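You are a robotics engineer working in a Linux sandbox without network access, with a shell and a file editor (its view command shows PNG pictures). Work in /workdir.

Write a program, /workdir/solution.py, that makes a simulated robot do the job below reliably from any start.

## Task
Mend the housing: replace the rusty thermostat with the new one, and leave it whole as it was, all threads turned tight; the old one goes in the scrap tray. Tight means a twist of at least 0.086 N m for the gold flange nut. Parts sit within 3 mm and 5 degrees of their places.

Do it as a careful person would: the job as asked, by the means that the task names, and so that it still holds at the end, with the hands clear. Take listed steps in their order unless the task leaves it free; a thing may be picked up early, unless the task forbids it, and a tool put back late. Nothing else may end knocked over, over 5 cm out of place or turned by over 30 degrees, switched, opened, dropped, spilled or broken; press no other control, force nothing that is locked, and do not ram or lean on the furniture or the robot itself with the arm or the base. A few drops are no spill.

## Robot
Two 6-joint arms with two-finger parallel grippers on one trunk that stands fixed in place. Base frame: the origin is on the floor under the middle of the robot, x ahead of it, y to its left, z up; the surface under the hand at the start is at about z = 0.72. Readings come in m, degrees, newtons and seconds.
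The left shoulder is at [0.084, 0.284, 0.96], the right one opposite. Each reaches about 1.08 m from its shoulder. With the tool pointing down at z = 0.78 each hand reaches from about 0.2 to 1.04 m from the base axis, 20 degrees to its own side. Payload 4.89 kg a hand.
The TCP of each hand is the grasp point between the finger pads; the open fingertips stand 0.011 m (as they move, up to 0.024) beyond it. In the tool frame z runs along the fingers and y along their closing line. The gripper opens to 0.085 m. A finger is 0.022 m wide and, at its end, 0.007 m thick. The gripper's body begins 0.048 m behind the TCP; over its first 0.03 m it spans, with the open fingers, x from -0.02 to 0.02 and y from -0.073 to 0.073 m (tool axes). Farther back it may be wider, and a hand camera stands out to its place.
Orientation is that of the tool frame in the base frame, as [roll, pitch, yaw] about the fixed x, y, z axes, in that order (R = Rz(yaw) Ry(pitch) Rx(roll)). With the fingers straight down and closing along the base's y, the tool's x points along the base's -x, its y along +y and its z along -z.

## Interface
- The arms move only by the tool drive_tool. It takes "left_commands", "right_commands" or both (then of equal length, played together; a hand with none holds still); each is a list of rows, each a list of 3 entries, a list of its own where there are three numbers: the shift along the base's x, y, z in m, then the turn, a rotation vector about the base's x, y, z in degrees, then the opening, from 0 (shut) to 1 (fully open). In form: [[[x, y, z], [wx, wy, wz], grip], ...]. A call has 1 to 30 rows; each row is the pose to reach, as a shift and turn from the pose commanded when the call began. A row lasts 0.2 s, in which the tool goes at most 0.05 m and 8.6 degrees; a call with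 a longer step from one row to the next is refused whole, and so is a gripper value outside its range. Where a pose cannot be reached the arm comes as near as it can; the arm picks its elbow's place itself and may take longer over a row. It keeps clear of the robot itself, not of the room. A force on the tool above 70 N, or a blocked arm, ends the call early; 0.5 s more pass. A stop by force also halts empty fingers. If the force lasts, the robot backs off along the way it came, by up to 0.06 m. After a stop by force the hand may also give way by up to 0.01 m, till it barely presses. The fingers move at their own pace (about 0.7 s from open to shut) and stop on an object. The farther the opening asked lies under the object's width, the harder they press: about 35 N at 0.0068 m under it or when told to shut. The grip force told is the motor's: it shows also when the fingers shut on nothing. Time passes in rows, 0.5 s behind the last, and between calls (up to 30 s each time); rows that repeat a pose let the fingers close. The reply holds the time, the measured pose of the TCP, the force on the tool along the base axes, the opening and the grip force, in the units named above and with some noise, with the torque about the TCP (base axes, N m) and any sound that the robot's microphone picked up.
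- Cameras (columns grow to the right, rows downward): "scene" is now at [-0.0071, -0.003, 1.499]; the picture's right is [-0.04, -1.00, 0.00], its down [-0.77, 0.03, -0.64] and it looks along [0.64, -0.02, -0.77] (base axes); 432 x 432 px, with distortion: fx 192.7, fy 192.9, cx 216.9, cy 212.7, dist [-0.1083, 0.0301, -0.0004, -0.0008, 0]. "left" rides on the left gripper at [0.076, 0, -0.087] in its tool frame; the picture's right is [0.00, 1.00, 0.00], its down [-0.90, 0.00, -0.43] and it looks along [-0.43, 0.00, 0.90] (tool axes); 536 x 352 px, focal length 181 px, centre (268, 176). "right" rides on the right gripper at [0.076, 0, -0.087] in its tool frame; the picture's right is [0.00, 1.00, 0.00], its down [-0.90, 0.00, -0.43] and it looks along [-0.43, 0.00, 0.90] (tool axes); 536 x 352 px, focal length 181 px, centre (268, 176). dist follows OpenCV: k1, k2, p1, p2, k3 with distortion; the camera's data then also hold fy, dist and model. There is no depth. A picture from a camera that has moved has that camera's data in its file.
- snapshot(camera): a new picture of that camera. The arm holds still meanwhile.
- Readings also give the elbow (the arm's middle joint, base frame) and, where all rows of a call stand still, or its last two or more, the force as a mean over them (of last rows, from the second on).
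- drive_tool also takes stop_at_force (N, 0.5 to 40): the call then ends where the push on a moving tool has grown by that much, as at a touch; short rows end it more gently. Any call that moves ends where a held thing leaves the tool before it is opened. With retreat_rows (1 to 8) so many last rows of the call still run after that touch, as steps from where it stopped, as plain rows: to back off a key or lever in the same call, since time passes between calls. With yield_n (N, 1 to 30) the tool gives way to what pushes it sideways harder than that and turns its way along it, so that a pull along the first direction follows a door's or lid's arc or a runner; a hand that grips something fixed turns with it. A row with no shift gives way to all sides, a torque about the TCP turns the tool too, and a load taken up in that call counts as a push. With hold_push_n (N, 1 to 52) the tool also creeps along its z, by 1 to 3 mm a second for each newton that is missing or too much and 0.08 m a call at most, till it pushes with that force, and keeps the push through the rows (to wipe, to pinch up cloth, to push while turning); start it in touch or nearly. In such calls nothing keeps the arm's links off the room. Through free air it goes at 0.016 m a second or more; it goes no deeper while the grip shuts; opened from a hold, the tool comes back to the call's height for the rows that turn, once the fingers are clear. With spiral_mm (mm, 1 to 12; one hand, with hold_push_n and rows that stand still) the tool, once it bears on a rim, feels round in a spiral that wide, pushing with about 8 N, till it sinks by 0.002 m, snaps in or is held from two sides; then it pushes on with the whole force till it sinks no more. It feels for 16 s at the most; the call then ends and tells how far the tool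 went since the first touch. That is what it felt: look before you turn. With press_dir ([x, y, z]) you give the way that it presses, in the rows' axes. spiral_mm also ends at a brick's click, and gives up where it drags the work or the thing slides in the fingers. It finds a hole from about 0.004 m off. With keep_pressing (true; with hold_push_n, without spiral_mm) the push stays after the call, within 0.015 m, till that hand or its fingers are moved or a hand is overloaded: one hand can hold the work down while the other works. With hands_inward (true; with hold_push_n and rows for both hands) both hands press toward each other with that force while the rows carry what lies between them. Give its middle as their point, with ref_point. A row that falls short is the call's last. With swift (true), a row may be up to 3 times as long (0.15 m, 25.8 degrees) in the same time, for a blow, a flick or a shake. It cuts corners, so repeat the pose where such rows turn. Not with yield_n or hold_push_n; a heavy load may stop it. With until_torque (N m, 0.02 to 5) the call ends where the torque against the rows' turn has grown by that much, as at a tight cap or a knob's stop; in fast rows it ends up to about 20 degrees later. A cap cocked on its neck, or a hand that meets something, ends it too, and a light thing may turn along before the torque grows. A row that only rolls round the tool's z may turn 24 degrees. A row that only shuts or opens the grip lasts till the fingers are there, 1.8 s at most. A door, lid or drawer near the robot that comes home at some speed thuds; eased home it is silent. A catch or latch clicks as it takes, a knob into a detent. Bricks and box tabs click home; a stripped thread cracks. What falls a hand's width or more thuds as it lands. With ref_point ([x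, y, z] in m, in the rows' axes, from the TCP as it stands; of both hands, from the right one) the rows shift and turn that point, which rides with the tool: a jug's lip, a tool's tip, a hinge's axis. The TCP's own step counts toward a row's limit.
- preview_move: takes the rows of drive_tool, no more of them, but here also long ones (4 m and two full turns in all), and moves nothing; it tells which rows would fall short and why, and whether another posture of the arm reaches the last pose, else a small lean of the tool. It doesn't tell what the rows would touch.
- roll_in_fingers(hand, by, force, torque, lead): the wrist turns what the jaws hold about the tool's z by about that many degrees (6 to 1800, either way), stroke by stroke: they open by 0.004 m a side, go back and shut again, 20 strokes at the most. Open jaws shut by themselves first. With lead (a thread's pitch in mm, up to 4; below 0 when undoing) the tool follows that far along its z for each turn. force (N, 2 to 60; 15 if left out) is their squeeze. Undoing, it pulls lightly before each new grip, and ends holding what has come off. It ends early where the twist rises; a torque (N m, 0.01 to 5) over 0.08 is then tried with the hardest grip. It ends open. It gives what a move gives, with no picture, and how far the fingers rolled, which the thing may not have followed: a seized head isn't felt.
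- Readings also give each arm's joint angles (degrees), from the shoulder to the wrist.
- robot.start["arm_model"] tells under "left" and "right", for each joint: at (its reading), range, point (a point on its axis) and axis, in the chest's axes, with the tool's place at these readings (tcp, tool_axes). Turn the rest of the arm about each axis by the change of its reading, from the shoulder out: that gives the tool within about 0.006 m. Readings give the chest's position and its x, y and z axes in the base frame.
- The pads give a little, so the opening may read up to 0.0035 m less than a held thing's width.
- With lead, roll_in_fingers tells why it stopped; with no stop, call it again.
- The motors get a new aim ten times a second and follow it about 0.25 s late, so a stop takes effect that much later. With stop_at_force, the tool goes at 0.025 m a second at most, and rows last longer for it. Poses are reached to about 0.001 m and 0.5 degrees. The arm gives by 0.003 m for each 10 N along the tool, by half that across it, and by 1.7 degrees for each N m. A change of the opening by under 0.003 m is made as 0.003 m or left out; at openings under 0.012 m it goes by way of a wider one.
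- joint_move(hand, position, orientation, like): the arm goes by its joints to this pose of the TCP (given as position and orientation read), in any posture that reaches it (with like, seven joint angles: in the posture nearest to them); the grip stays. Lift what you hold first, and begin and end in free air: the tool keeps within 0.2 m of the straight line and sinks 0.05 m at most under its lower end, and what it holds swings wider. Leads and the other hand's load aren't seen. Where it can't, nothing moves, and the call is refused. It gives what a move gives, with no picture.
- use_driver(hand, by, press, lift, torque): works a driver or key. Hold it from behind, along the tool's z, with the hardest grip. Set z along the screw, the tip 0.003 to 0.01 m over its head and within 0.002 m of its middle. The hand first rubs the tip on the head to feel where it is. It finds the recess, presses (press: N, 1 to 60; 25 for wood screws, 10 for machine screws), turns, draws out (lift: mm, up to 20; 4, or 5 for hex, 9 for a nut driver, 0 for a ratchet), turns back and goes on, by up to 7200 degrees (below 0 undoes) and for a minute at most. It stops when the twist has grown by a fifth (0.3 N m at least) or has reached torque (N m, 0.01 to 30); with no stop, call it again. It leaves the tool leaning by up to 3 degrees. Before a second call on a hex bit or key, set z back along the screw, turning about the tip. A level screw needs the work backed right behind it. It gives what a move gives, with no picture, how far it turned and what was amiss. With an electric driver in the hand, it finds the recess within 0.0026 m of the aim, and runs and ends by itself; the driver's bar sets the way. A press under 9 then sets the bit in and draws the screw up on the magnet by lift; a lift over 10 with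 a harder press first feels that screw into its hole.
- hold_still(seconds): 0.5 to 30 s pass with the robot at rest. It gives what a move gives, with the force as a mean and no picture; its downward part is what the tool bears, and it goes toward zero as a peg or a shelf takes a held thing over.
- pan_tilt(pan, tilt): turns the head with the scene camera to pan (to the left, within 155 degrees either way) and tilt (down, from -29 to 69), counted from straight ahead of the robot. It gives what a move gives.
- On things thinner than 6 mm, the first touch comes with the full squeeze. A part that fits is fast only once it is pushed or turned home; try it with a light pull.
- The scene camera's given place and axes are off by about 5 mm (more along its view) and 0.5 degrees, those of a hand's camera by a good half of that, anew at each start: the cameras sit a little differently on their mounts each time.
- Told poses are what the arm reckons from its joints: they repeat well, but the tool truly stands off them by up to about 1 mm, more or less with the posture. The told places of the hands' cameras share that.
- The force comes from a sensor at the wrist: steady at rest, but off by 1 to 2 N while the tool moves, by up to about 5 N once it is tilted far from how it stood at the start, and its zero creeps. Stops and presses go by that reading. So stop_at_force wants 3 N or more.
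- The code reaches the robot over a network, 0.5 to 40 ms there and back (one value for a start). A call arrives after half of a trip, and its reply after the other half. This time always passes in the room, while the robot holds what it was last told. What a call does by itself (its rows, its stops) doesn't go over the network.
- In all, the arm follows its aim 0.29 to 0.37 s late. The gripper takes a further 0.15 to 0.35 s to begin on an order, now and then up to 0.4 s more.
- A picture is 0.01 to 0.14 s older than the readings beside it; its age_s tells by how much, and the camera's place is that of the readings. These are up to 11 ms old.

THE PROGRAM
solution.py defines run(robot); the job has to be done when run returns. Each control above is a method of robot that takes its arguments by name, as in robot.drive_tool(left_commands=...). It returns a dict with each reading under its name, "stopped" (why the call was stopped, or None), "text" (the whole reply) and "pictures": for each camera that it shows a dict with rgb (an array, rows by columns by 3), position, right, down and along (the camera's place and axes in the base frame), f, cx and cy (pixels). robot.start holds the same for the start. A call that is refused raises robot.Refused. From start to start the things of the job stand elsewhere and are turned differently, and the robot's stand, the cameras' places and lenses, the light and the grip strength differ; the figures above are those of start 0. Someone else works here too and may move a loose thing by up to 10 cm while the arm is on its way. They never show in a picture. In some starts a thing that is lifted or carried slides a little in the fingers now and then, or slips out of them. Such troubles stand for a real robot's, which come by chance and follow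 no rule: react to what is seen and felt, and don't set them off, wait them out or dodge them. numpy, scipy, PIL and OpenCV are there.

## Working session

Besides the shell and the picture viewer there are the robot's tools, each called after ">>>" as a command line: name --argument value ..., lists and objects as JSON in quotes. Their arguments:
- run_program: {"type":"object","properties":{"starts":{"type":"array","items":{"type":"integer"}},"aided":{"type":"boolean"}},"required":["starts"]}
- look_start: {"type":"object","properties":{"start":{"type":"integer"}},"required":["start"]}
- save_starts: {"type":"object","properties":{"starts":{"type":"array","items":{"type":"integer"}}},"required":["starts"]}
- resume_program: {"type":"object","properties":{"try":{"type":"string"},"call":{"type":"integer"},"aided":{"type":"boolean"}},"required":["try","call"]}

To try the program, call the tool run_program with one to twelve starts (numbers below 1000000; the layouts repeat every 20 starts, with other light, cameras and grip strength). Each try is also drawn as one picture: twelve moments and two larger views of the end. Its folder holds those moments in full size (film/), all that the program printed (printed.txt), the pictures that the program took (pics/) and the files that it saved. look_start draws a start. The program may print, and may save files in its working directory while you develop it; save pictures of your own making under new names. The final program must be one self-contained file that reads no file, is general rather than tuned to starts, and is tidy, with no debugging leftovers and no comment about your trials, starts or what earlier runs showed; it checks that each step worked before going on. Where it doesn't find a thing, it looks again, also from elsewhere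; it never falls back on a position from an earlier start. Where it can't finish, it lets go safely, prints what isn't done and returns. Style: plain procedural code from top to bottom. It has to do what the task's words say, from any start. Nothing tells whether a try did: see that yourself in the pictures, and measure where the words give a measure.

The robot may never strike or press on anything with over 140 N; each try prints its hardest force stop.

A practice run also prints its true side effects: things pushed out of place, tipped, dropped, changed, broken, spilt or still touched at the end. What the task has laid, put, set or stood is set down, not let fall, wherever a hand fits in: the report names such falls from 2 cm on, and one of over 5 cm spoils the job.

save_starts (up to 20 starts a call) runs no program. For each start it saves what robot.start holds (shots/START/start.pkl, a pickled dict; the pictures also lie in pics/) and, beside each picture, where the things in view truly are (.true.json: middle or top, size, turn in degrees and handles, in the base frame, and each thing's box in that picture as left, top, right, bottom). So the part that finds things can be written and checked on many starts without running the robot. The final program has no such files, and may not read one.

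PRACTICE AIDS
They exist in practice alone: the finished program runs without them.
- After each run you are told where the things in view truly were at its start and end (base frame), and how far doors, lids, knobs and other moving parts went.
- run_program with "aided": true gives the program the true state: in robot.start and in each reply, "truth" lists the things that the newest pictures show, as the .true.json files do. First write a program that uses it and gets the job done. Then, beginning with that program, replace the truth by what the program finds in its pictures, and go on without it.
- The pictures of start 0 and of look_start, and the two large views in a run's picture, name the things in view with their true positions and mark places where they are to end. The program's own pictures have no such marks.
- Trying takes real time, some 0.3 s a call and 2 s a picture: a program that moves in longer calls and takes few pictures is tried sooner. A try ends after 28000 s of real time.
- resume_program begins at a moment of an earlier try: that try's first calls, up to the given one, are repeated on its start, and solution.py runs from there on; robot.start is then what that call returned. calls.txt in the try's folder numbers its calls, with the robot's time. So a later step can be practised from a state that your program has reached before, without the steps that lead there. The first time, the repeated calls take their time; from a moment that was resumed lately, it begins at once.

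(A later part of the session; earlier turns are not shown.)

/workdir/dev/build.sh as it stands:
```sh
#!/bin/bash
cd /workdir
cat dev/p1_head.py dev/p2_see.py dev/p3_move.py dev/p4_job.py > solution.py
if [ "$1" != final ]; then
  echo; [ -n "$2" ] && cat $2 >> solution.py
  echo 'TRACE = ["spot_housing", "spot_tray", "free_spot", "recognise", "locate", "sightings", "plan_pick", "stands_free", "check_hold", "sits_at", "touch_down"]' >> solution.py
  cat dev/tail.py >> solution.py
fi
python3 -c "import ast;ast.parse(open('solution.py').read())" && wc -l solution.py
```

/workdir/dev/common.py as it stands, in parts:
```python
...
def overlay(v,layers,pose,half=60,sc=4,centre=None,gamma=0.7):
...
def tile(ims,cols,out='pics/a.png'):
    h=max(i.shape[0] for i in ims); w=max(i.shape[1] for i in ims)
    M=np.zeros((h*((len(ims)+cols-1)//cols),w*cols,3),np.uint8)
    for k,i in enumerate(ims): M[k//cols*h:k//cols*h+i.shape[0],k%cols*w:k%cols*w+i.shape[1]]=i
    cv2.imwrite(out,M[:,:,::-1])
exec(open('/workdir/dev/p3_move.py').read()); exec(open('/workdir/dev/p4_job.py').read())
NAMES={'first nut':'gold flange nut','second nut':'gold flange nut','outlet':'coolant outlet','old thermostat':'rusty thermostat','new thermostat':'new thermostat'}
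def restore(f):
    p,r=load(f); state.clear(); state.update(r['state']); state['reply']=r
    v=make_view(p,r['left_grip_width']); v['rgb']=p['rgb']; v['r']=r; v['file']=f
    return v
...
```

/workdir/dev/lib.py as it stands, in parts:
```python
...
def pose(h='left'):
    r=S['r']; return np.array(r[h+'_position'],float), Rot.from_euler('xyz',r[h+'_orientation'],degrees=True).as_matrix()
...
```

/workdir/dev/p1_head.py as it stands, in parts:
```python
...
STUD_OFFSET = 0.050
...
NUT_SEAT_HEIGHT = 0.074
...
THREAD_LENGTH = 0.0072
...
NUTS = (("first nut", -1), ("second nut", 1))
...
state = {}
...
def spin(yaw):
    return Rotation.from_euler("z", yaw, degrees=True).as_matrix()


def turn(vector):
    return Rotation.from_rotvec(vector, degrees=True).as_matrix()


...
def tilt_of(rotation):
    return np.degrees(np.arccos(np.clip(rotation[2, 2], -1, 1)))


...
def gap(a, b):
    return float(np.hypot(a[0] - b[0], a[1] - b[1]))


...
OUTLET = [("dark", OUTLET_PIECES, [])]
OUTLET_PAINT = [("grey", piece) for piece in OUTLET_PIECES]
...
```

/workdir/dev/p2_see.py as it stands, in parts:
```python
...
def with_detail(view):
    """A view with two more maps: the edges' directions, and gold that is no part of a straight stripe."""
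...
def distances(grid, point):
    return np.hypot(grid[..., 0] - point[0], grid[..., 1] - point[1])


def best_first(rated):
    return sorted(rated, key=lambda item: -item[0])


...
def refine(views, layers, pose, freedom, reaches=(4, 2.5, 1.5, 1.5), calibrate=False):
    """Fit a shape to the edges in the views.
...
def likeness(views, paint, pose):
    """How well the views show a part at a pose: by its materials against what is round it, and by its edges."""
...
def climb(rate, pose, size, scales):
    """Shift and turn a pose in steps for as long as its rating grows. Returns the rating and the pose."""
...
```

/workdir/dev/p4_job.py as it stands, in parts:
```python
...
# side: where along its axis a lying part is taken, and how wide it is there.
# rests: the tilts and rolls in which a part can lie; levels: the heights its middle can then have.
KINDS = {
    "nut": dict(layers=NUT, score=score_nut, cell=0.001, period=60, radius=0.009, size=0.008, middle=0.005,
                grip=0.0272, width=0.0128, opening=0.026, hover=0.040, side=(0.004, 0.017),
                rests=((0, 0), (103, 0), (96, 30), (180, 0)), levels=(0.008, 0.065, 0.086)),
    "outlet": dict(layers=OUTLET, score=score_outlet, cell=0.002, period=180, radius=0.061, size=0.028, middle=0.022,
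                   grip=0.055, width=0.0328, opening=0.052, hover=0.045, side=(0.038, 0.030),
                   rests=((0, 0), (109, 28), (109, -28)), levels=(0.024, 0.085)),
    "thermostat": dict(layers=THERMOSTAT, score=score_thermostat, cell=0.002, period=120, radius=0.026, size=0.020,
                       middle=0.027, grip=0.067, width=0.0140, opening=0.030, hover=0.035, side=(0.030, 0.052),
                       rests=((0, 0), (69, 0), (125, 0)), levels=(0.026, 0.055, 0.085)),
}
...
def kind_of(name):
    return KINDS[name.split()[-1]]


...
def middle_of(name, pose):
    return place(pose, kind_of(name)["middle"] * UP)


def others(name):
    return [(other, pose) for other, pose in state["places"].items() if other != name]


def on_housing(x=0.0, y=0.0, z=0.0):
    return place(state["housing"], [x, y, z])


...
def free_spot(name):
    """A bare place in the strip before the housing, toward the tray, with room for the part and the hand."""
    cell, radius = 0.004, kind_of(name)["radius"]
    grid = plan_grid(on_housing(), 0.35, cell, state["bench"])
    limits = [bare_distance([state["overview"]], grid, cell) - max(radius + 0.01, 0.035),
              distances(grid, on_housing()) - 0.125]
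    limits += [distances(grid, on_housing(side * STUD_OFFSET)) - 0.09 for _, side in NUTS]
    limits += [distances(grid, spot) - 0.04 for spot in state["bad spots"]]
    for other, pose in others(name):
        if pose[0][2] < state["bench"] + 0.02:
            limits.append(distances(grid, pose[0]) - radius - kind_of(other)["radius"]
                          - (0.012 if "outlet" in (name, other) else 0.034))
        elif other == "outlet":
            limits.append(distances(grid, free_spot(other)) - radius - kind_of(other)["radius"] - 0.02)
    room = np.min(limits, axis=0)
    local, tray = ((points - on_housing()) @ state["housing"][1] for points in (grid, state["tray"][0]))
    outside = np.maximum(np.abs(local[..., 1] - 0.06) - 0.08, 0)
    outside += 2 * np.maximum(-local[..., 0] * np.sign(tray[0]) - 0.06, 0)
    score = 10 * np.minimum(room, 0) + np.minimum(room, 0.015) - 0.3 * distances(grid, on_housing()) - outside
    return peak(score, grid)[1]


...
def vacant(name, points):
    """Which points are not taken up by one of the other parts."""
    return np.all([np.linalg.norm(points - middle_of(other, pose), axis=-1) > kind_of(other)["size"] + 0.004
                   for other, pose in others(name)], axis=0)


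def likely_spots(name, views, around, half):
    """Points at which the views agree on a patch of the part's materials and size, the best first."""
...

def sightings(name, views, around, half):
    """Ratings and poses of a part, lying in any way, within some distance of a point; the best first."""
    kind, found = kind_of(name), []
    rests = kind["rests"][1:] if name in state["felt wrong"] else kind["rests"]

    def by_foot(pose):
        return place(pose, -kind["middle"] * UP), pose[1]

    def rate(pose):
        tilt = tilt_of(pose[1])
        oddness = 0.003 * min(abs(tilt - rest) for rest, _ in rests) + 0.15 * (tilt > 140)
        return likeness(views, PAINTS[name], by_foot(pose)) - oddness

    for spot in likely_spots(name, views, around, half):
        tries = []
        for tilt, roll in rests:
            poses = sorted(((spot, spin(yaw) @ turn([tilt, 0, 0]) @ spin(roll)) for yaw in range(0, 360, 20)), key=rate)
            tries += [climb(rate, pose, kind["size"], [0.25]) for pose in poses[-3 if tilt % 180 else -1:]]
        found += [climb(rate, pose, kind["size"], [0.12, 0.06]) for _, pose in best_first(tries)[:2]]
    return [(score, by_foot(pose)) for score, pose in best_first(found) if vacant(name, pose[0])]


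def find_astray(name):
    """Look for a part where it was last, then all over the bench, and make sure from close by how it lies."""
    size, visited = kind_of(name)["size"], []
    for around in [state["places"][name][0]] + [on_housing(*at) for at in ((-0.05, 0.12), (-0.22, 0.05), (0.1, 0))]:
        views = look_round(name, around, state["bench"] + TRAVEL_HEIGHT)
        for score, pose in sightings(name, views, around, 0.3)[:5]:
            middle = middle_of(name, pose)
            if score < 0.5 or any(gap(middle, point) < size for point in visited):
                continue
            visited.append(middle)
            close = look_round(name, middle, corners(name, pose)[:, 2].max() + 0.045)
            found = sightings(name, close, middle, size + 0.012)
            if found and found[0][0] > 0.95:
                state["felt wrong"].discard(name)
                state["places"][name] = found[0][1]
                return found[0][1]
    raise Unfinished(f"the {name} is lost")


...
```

```bash
cd /workdir && cat > dev/g4.py <<'E'
exec(open('dev/common.py').read())
d='runs/017_start109/v%03d.pkl'
ims=[]
for a in (7,11,15,19,23):
    vs=[with_detail(restore(d%i)) for i in range(a,a+4)]
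    seat=state['seats']['outlet']
    print(a,'true',round(likeness(vs,OUTLET_PAINT,seat),2),[round(likeness([v],OUTLET_PAINT,seat),2) for v in vs],'support',refine(vs,OUTLET,seat,[3,3,3,4,4,5])[1],
          np.round([(s-on_housing())*1000 for s in likely_spots('outlet',vs,on_housing(),0.3)[:4]]).tolist())
    if a in (7,23): ims+=[overlay(v,OUTLET,seat,half=100,sc=2,centre=on_housing(z=.08)) for v in vs]
tile(ims,4)
E
python3 dev/g4.py
```

```text
7 true 1.13 [np.float64(1.03), np.float64(1.18), np.float64(1.21), np.float64(1.1)] support 0.7484942674636841 [[0.0, -5.0, 85.0], [-5.0, -14.0, 24.0], [-14.0, -23.0, 85.0], [14.0, -23.0, 85.0]]
11 true 1.09 [np.float64(1.0), np.float64(1.05), np.float64(1.19), np.float64(1.12)] support 0.715431809425354 [[-5.0, -5.0, 85.0], [0.0, -19.0, 24.0], [14.0, -19.0, 85.0], [-9.0, -28.0, 85.0]]
15 true 0.87 [np.float64(1.06), np.float64(0.66), np.float64(0.35), np.float64(1.06)] support 0.7855950593948364 [[0.0, 0.0, 85.0], [-5.0, -5.0, 24.0], [19.0, 14.0, 85.0], [19.0, -14.0, 85.0]]
19 true 0.71 [np.float64(0.0), np.float64(0.78), np.float64(0.24), np.float64(1.04)] support 0.7286877036094666 [[-9.0, -14.0, 24.0], [14.0, -23.0, 24.0], [-9.0, 9.0, 24.0], [42.0, 42.0, 85.0]]
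23 true 1.06 [np.float64(0.83), np.float64(1.14), np.float64(0.98), np.float64(1.18)] support 0.8170052170753479 [[5.0, 0.0, 85.0], [5.0, 5.0, 24.0], [9.0, -19.0, 24.0], [9.0, 23.0, 85.0]]
```

View /workdir/pics/a.png

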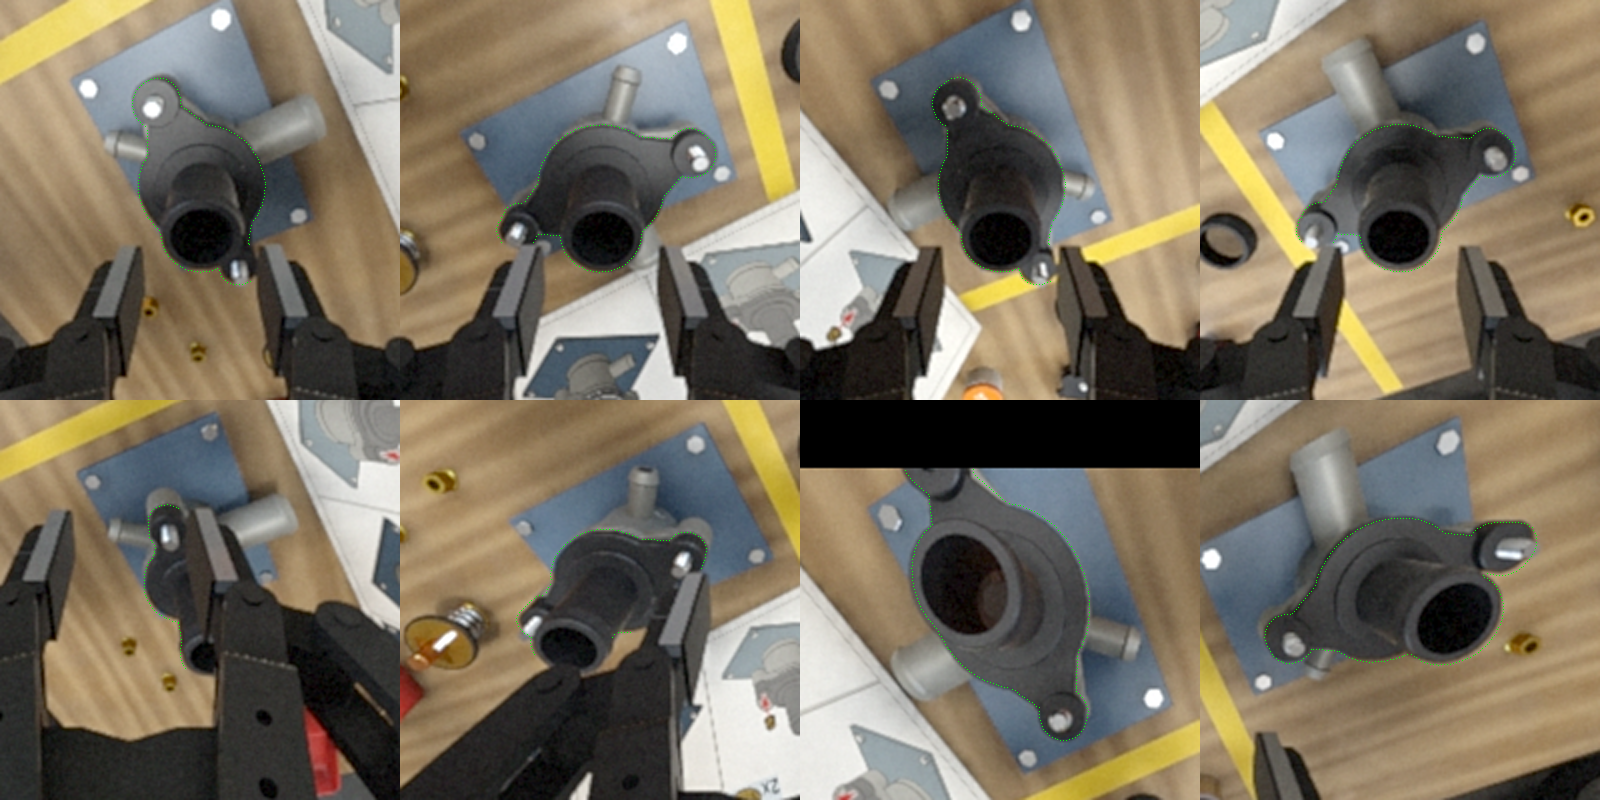

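```bash
cd /workdir && grep "= sightings outlet" runs/015_start39/log.txt | cut -c1-90; python3 - <<'E'
p=open('dev/p4_job.py').read()
def rep(a,b,cnt=1):
    global p
    assert p.count(a)==cnt,(a,p.count(a))
    p=p.replace(a,b)
old=p[p.index('    for spot in likely_spots(name, views, around, half):'):p.index('def find_astray(name):')]
rep(old,'''    guesses = [(middle_of(name, seat), seat[1]) for seat in seats_for(name) if gap(seat[0], around) < half]
    for spot in likely_spots(name, views, around, half):
        tries = []
        for tilt, roll in rests:
            poses = [(spot, spin(yaw) @ turn([tilt, 0, 0]) @ spin(roll)) for yaw in range(0, 360, 20)]
            tries += [climb(rate, pose, size, [0.25]) for pose in sorted(poses, key=rate)[-3 if tilt % 180 else -1:]]
        guesses += [pose for _, pose in tries[:1] + best_first(tries[1:])[:2]]
    found = [climb(rate, pose, size, [0.12, 0.06]) for pose in guesses]
    return [(score, by_foot(pose)) for score, pose in best_first(found) if vacant(name, pose[0])]


''')
rep('''    kind, found = kind_of(name), []
    rests =''','''    kind, size = kind_of(name), kind_of(name)["size"]
    rests =''')
rep('''def sightings(name, views, around, half):''','''def seats_for(name):
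    """The poses on the housing into which a part can fall back."""
    if name.endswith("nut"):
        return [(on_housing(side * STUD_OFFSET, 0, NUT_SEAT_HEIGHT + THREAD_LENGTH), spin(0)) for _, side in NUTS]
    return [state["seats"][name]]


def sightings(name, views, around, half):''')
rep('''            if score < 0.5 or any(gap(middle, point) < size for point in visited):
                continue
            visited.append(middle)
''','''            if score < 0.5 or any(gap(middle, point) < size and score < earlier + 0.1 for earlier, point in visited):
                continue
            visited.append((score, middle))
''')
rep('distances(grid, on_housing()) - 0.125]','distances(grid, on_housing()) - 0.13]')
open('dev/p4_job.py','w').write(p)
E
cat > dev/g5.py <<'E'
exec(open('dev/common.py').read())
d='runs/017_start109/v%03d.pkl'
for a in (7,11,15,23):
    vs=[with_detail(restore(d%i)) for i in range(a,a+4)]
    for seeds in (True,False):
        sf=seats_for
        if not seeds: seats_for=lambda n:[]
        t=time.time(); r=sightings('outlet',vs,np.array(vs[0]['r']['left_position']),0.3); seats_for=sf
        print(a,seeds,[(round(s,2),np.round((p[0]-on_housing())*1000).tolist(),round(tilt_of(p[1]))) for s,p in r[:3]],round(time.time()-t))
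E
python3 dev/g5.py; python3 dev/g2.py | grep -v nostate
```

```text
   = sightings outlet ((0.495, [ 0.743  -0.2063  0.7607] y115.2 t115.9 az-17), (0.479, [0.
   = sightings outlet ((0.553, [0.8759 0.2465 0.7522] y20.7 t111.5 az-44), (0.553, [0.8784
   = sightings outlet ((0.630, [0.9213 0.2224 0.7483] y171.5 t105.5 az148), (0.594, [0.903
   = sightings outlet ((0.517, [0.7397 0.0673 0.7305] y129.2 t0.0 az0), (0.512, [0.7414 0.
   = sightings outlet ((0.517, [0.7438 0.0261 0.7626] y-88.0 t123.2 az126), (0.435, [0.733
   = sightings outlet ((0.492, [0.7548 0.1213 0.7601] y65.8 t112.4 az-84), (0.491, [0.7564
7 True [(np.float64(0.7), [-6.0, 7.0, 90.0], 123), (np.float64(0.69), [-7.0, 5.0, 94.0], 115), (np.float64(0.64), [-12.0, 4.0, 101.0], 126)] 16
7 False [(np.float64(0.7), [-6.0, 7.0, 90.0], 123), (np.float64(0.69), [-7.0, 5.0, 94.0], 115), (np.float64(0.64), [-12.0, 4.0, 101.0], 126)] 17
11 True [(np.float64(0.64), [-13.0, 2.0, 97.0], 133), (np.float64(0.62), [-8.0, 4.0, 92.0], 117), (np.float64(0.62), [-7.0, 5.0, 97.0], 122)] 18
11 False [(np.float64(0.64), [-13.0, 2.0, 97.0], 133), (np.float64(0.62), [-8.0, 4.0, 92.0], 117), (np.float64(0.62), [-7.0, 5.0, 97.0], 122)] 13
15 True [(np.float64(0.88), [2.0, 0.0, 58.0], 0), (np.float64(0.88), [1.0, 0.0, 58.0], 0), (np.float64(0.87), [0.0, 0.0, 60.0], 0)] 11
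15 False [(np.float64(0.88), [2.0, 0.0, 58.0], 0), (np.float64(0.88), [1.0, 0.0, 58.0], 0), (np.float64(0.79), [-0.0, 0.0, 63.0], 0)] 14
23 True [(np.float64(1.12), [1.0, -1.0, 58.0], 1), (np.float64(0.8), [2.0, -1.0, 58.0], 0), (np.float64(0.65), [11.0, 22.0, 86.0], 112)] 17
23 False [(np.float64(1.12), [1.0, -1.0, 58.0], 1), (np.float64(0.8), [2.0, -1.0, 58.0], 0), (np.float64(0.65), [11.0, 22.0, 86.0], 112)] 15
runs/012_start13 [(-88, 116), (51, 130), (-348, -20)] [57. 29. 12. 15.]
runs/012_start14 [(-113, 90), (-133, 37), (14, 139)] [61. 46. 20.  9.]
runs/012_start15 [(-124, 102), (-189, 82), (-25, 139)] [28. 52. 31. 36.]
runs/012_start16 [(-153, -17), (-133, 48), (8, 139)] [43. 47. 13. 12.]
runs/012_start17 [(-124, 74), (-187, 51), (14, 139)] [52. 46. 17. 19.]
runs/012_start18 [(-156, -3), (-218, -19), (14, 139)] [54. 46. 21. 15.]
runs/012_start19 [(42, 139), (-139, 139), (-354, 37)] [61. 54. 19. 15.]
runs/012_start20 [(-133, 65), (-153, -17), (-59, 139)] [40. 49. 15. 17.]
runs/012_start21 [(-119, 85), (-184, 82), (-25, 139)] [37. 52. 20. 25.]
runs/012_start23 [(48, 139), (-110, 87), (-354, -20)] [51. 29. 21. 14.]
runs/012_start24 [(-119, 85), (-144, 26), (-25, 139)] [54. 52. 20. 10.]
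runs/013_start28 [(-113, 91), (-153, 40), (14, 139)] [26. 46. 20. 12.]
runs/013_start31 [(-133, 36), (-235, 7), (-26, 138)] [28. 52. 10. 25.]
runs/013_start32 [(-119, 85), (-147, 28), (-26, 139)] [ 8. 52. 20. 15.]
runs/013_start33 [(-88, 116), (51, 130), (-348, -20)] [58. 29. 14. 15.]
runs/013_start34 [(-113, 90), (-133, 37), (14, 139)] [61. 46. 20.  9.]
runs/014_start37 [(-125, 73), (-187, 50), (14, 139)] [51. 46. 17. 19.]
runs/014_start38 [(-156, -2), (-218, -19), (15, 139)] [54. 46. 21. 15.]
runs/015_start39 [(42, 139), (-136, 141), (-351, 39)] [61. 50. 19. 16.]
runs/015_start40 [(-133, 65), (-153, -18), (-60, 138)] [39. 49. 15. 17.]
runs/015_start41 [(-119, 85), (-184, 88), (-25, 139)] [37. 52. 20. 26.]
runs/015_start42 [(-125, 135), (62, 113), (-31, 139)] [-26.  53.  11.  10.]
runs/015_start43 [(43, 138), (-110, 88), (-150, -48)] [51.  8. 19. 16.]
runs/015_start44 [(-119, 85), (-139, 31), (-25, 139)] [54. 52. 20. 13.]
```

```bash
cd /workdir && python3 - <<'E'
p=open('dev/p4_job.py').read()
def rep(a,b,cnt=1):
    global p
    assert p.count(a)==cnt,(a,p.count(a))
    p=p.replace(a,b)
rep('''    """Which points are not taken up by one of the other parts."""
    return np.all([np.linalg.norm(points - middle_of(other, pose), axis=-1) > kind_of(other)["size"] + 0.004
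                   for other, pose in others(name)], axis=0)
''','''    """Which points are not taken up by another part that could be mistaken for the named one."""
    return np.all([np.linalg.norm(points - middle_of(other, pose), axis=-1) > kind_of(other)["size"] + 0.004
                   for other, pose in others(name) if name == "old thermostat" or "outlet" not in (name, other)], axis=0)
''')
open('dev/p4_job.py','w').write(p)
E
python3 dev/g5.py
```

```text
7 True [(np.float64(1.22), [0.0, 0.0, 55.0], 0), (np.float64(1.21), [-0.0, -1.0, 56.0], 0), (np.float64(1.2), [-0.0, -1.0, 56.0], 0)] 14
7 False [(np.float64(1.21), [-0.0, -1.0, 56.0], 0), (np.float64(1.2), [-0.0, -1.0, 56.0], 0), (np.float64(0.78), [-0.0, -1.0, 56.0], 1)] 15
11 True [(np.float64(1.16), [1.0, -1.0, 56.0], 0), (np.float64(1.15), [0.0, -0.0, 56.0], 0), (np.float64(1.14), [2.0, 0.0, 57.0], 0)] 17
11 False [(np.float64(1.16), [1.0, -1.0, 56.0], 0), (np.float64(1.15), [0.0, -0.0, 56.0], 0), (np.float64(1.13), [1.0, 1.0, 56.0], 1)] 17
15 True [(np.float64(0.88), [2.0, 0.0, 58.0], 0), (np.float64(0.88), [1.0, 0.0, 58.0], 0), (np.float64(0.87), [0.0, 0.0, 60.0], 0)] 13
15 False [(np.float64(0.88), [2.0, 0.0, 58.0], 0), (np.float64(0.88), [1.0, 0.0, 58.0], 0), (np.float64(0.79), [-0.0, 0.0, 63.0], 0)] 14
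23 True [(np.float64(1.13), [0.0, -2.0, 57.0], 0), (np.float64(1.13), [0.0, -1.0, 56.0], 0), (np.float64(1.12), [1.0, -1.0, 58.0], 1)] 18
23 False [(np.float64(1.13), [0.0, -1.0, 56.0], 0), (np.float64(1.12), [1.0, -1.0, 58.0], 1), (np.float64(1.12), [1.0, -1.0, 56.0], 1)] 18
```

```bash
cd /workdir && python3 - <<'E'
p=open('dev/p4_job.py').read()
def rep(a,b,cnt=1):
    global p
    assert p.count(a)==cnt,(a,p.count(a))
    p=p.replace(a,b)
rep(p[p.index('def seats_for(name):'):p.index('def sightings(name')],'')
rep('''    guesses = [(middle_of(name, seat), seat[1]) for seat in seats_for(name) if gap(seat[0], around) < half]
''','')
rep('''        guesses += [pose for _, pose in tries[:1] + best_first(tries[1:])[:2]]
    found = [climb(rate, pose, size, [0.12, 0.06]) for pose in guesses]
''','''        found += [climb(rate, pose, size, [0.12, 0.06]) for _, pose in tries[:1] + best_first(tries[1:])[:2]]
''')
rep('''    kind, size = kind_of(name), kind_of(name)["size"]
    rests =''','''    kind, size, found = kind_of(name), kind_of(name)["size"], []
    rests =''')
rep('''    return np.all([np.linalg.norm(points - middle_of(other, pose), axis=-1) > kind_of(other)["size"] + 0.004
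                   for other, pose in others(name) if name == "old thermostat" or "outlet" not in (name, other)], axis=0)
''','''    alike = [(other, pose) for other, pose in others(name) if name == "old thermostat" or "outlet" not in (name, other)]
    return np.all([np.linalg.norm(points - middle_of(other, pose), axis=-1) > kind_of(other)["size"] + 0.004
                   for other, pose in alike], axis=0)
''')
rep('found[0][0] > 0.95:','found[0][0] > kind_of(name)["sure"]:')
rep('levels=(0.008, 0.065, 0.086)),','levels=(0.008, 0.065, 0.086), sure=0.95),')
rep('levels=(0.024, 0.085)),','levels=(0.024, 0.085), sure=0.85),')
rep('levels=(0.026, 0.055, 0.085)),','levels=(0.026, 0.055, 0.085), sure=0.9),')
rep('''# rests: the tilts and rolls in which a part can lie; levels: the heights its middle can then have.
''','''# rests: the tilts and rolls in which a part can lie; levels: the heights its middle can then have.
# sure: the likeness that a fallen part must show before the hand reaches for it.
''')
open('dev/p4_job.py','w').write(p)
E
awk 'length>120{print FILENAME": "FNR": "length}' dev/p?_*.py; dev/build.sh dev
```

```text
1447 solution.py
```

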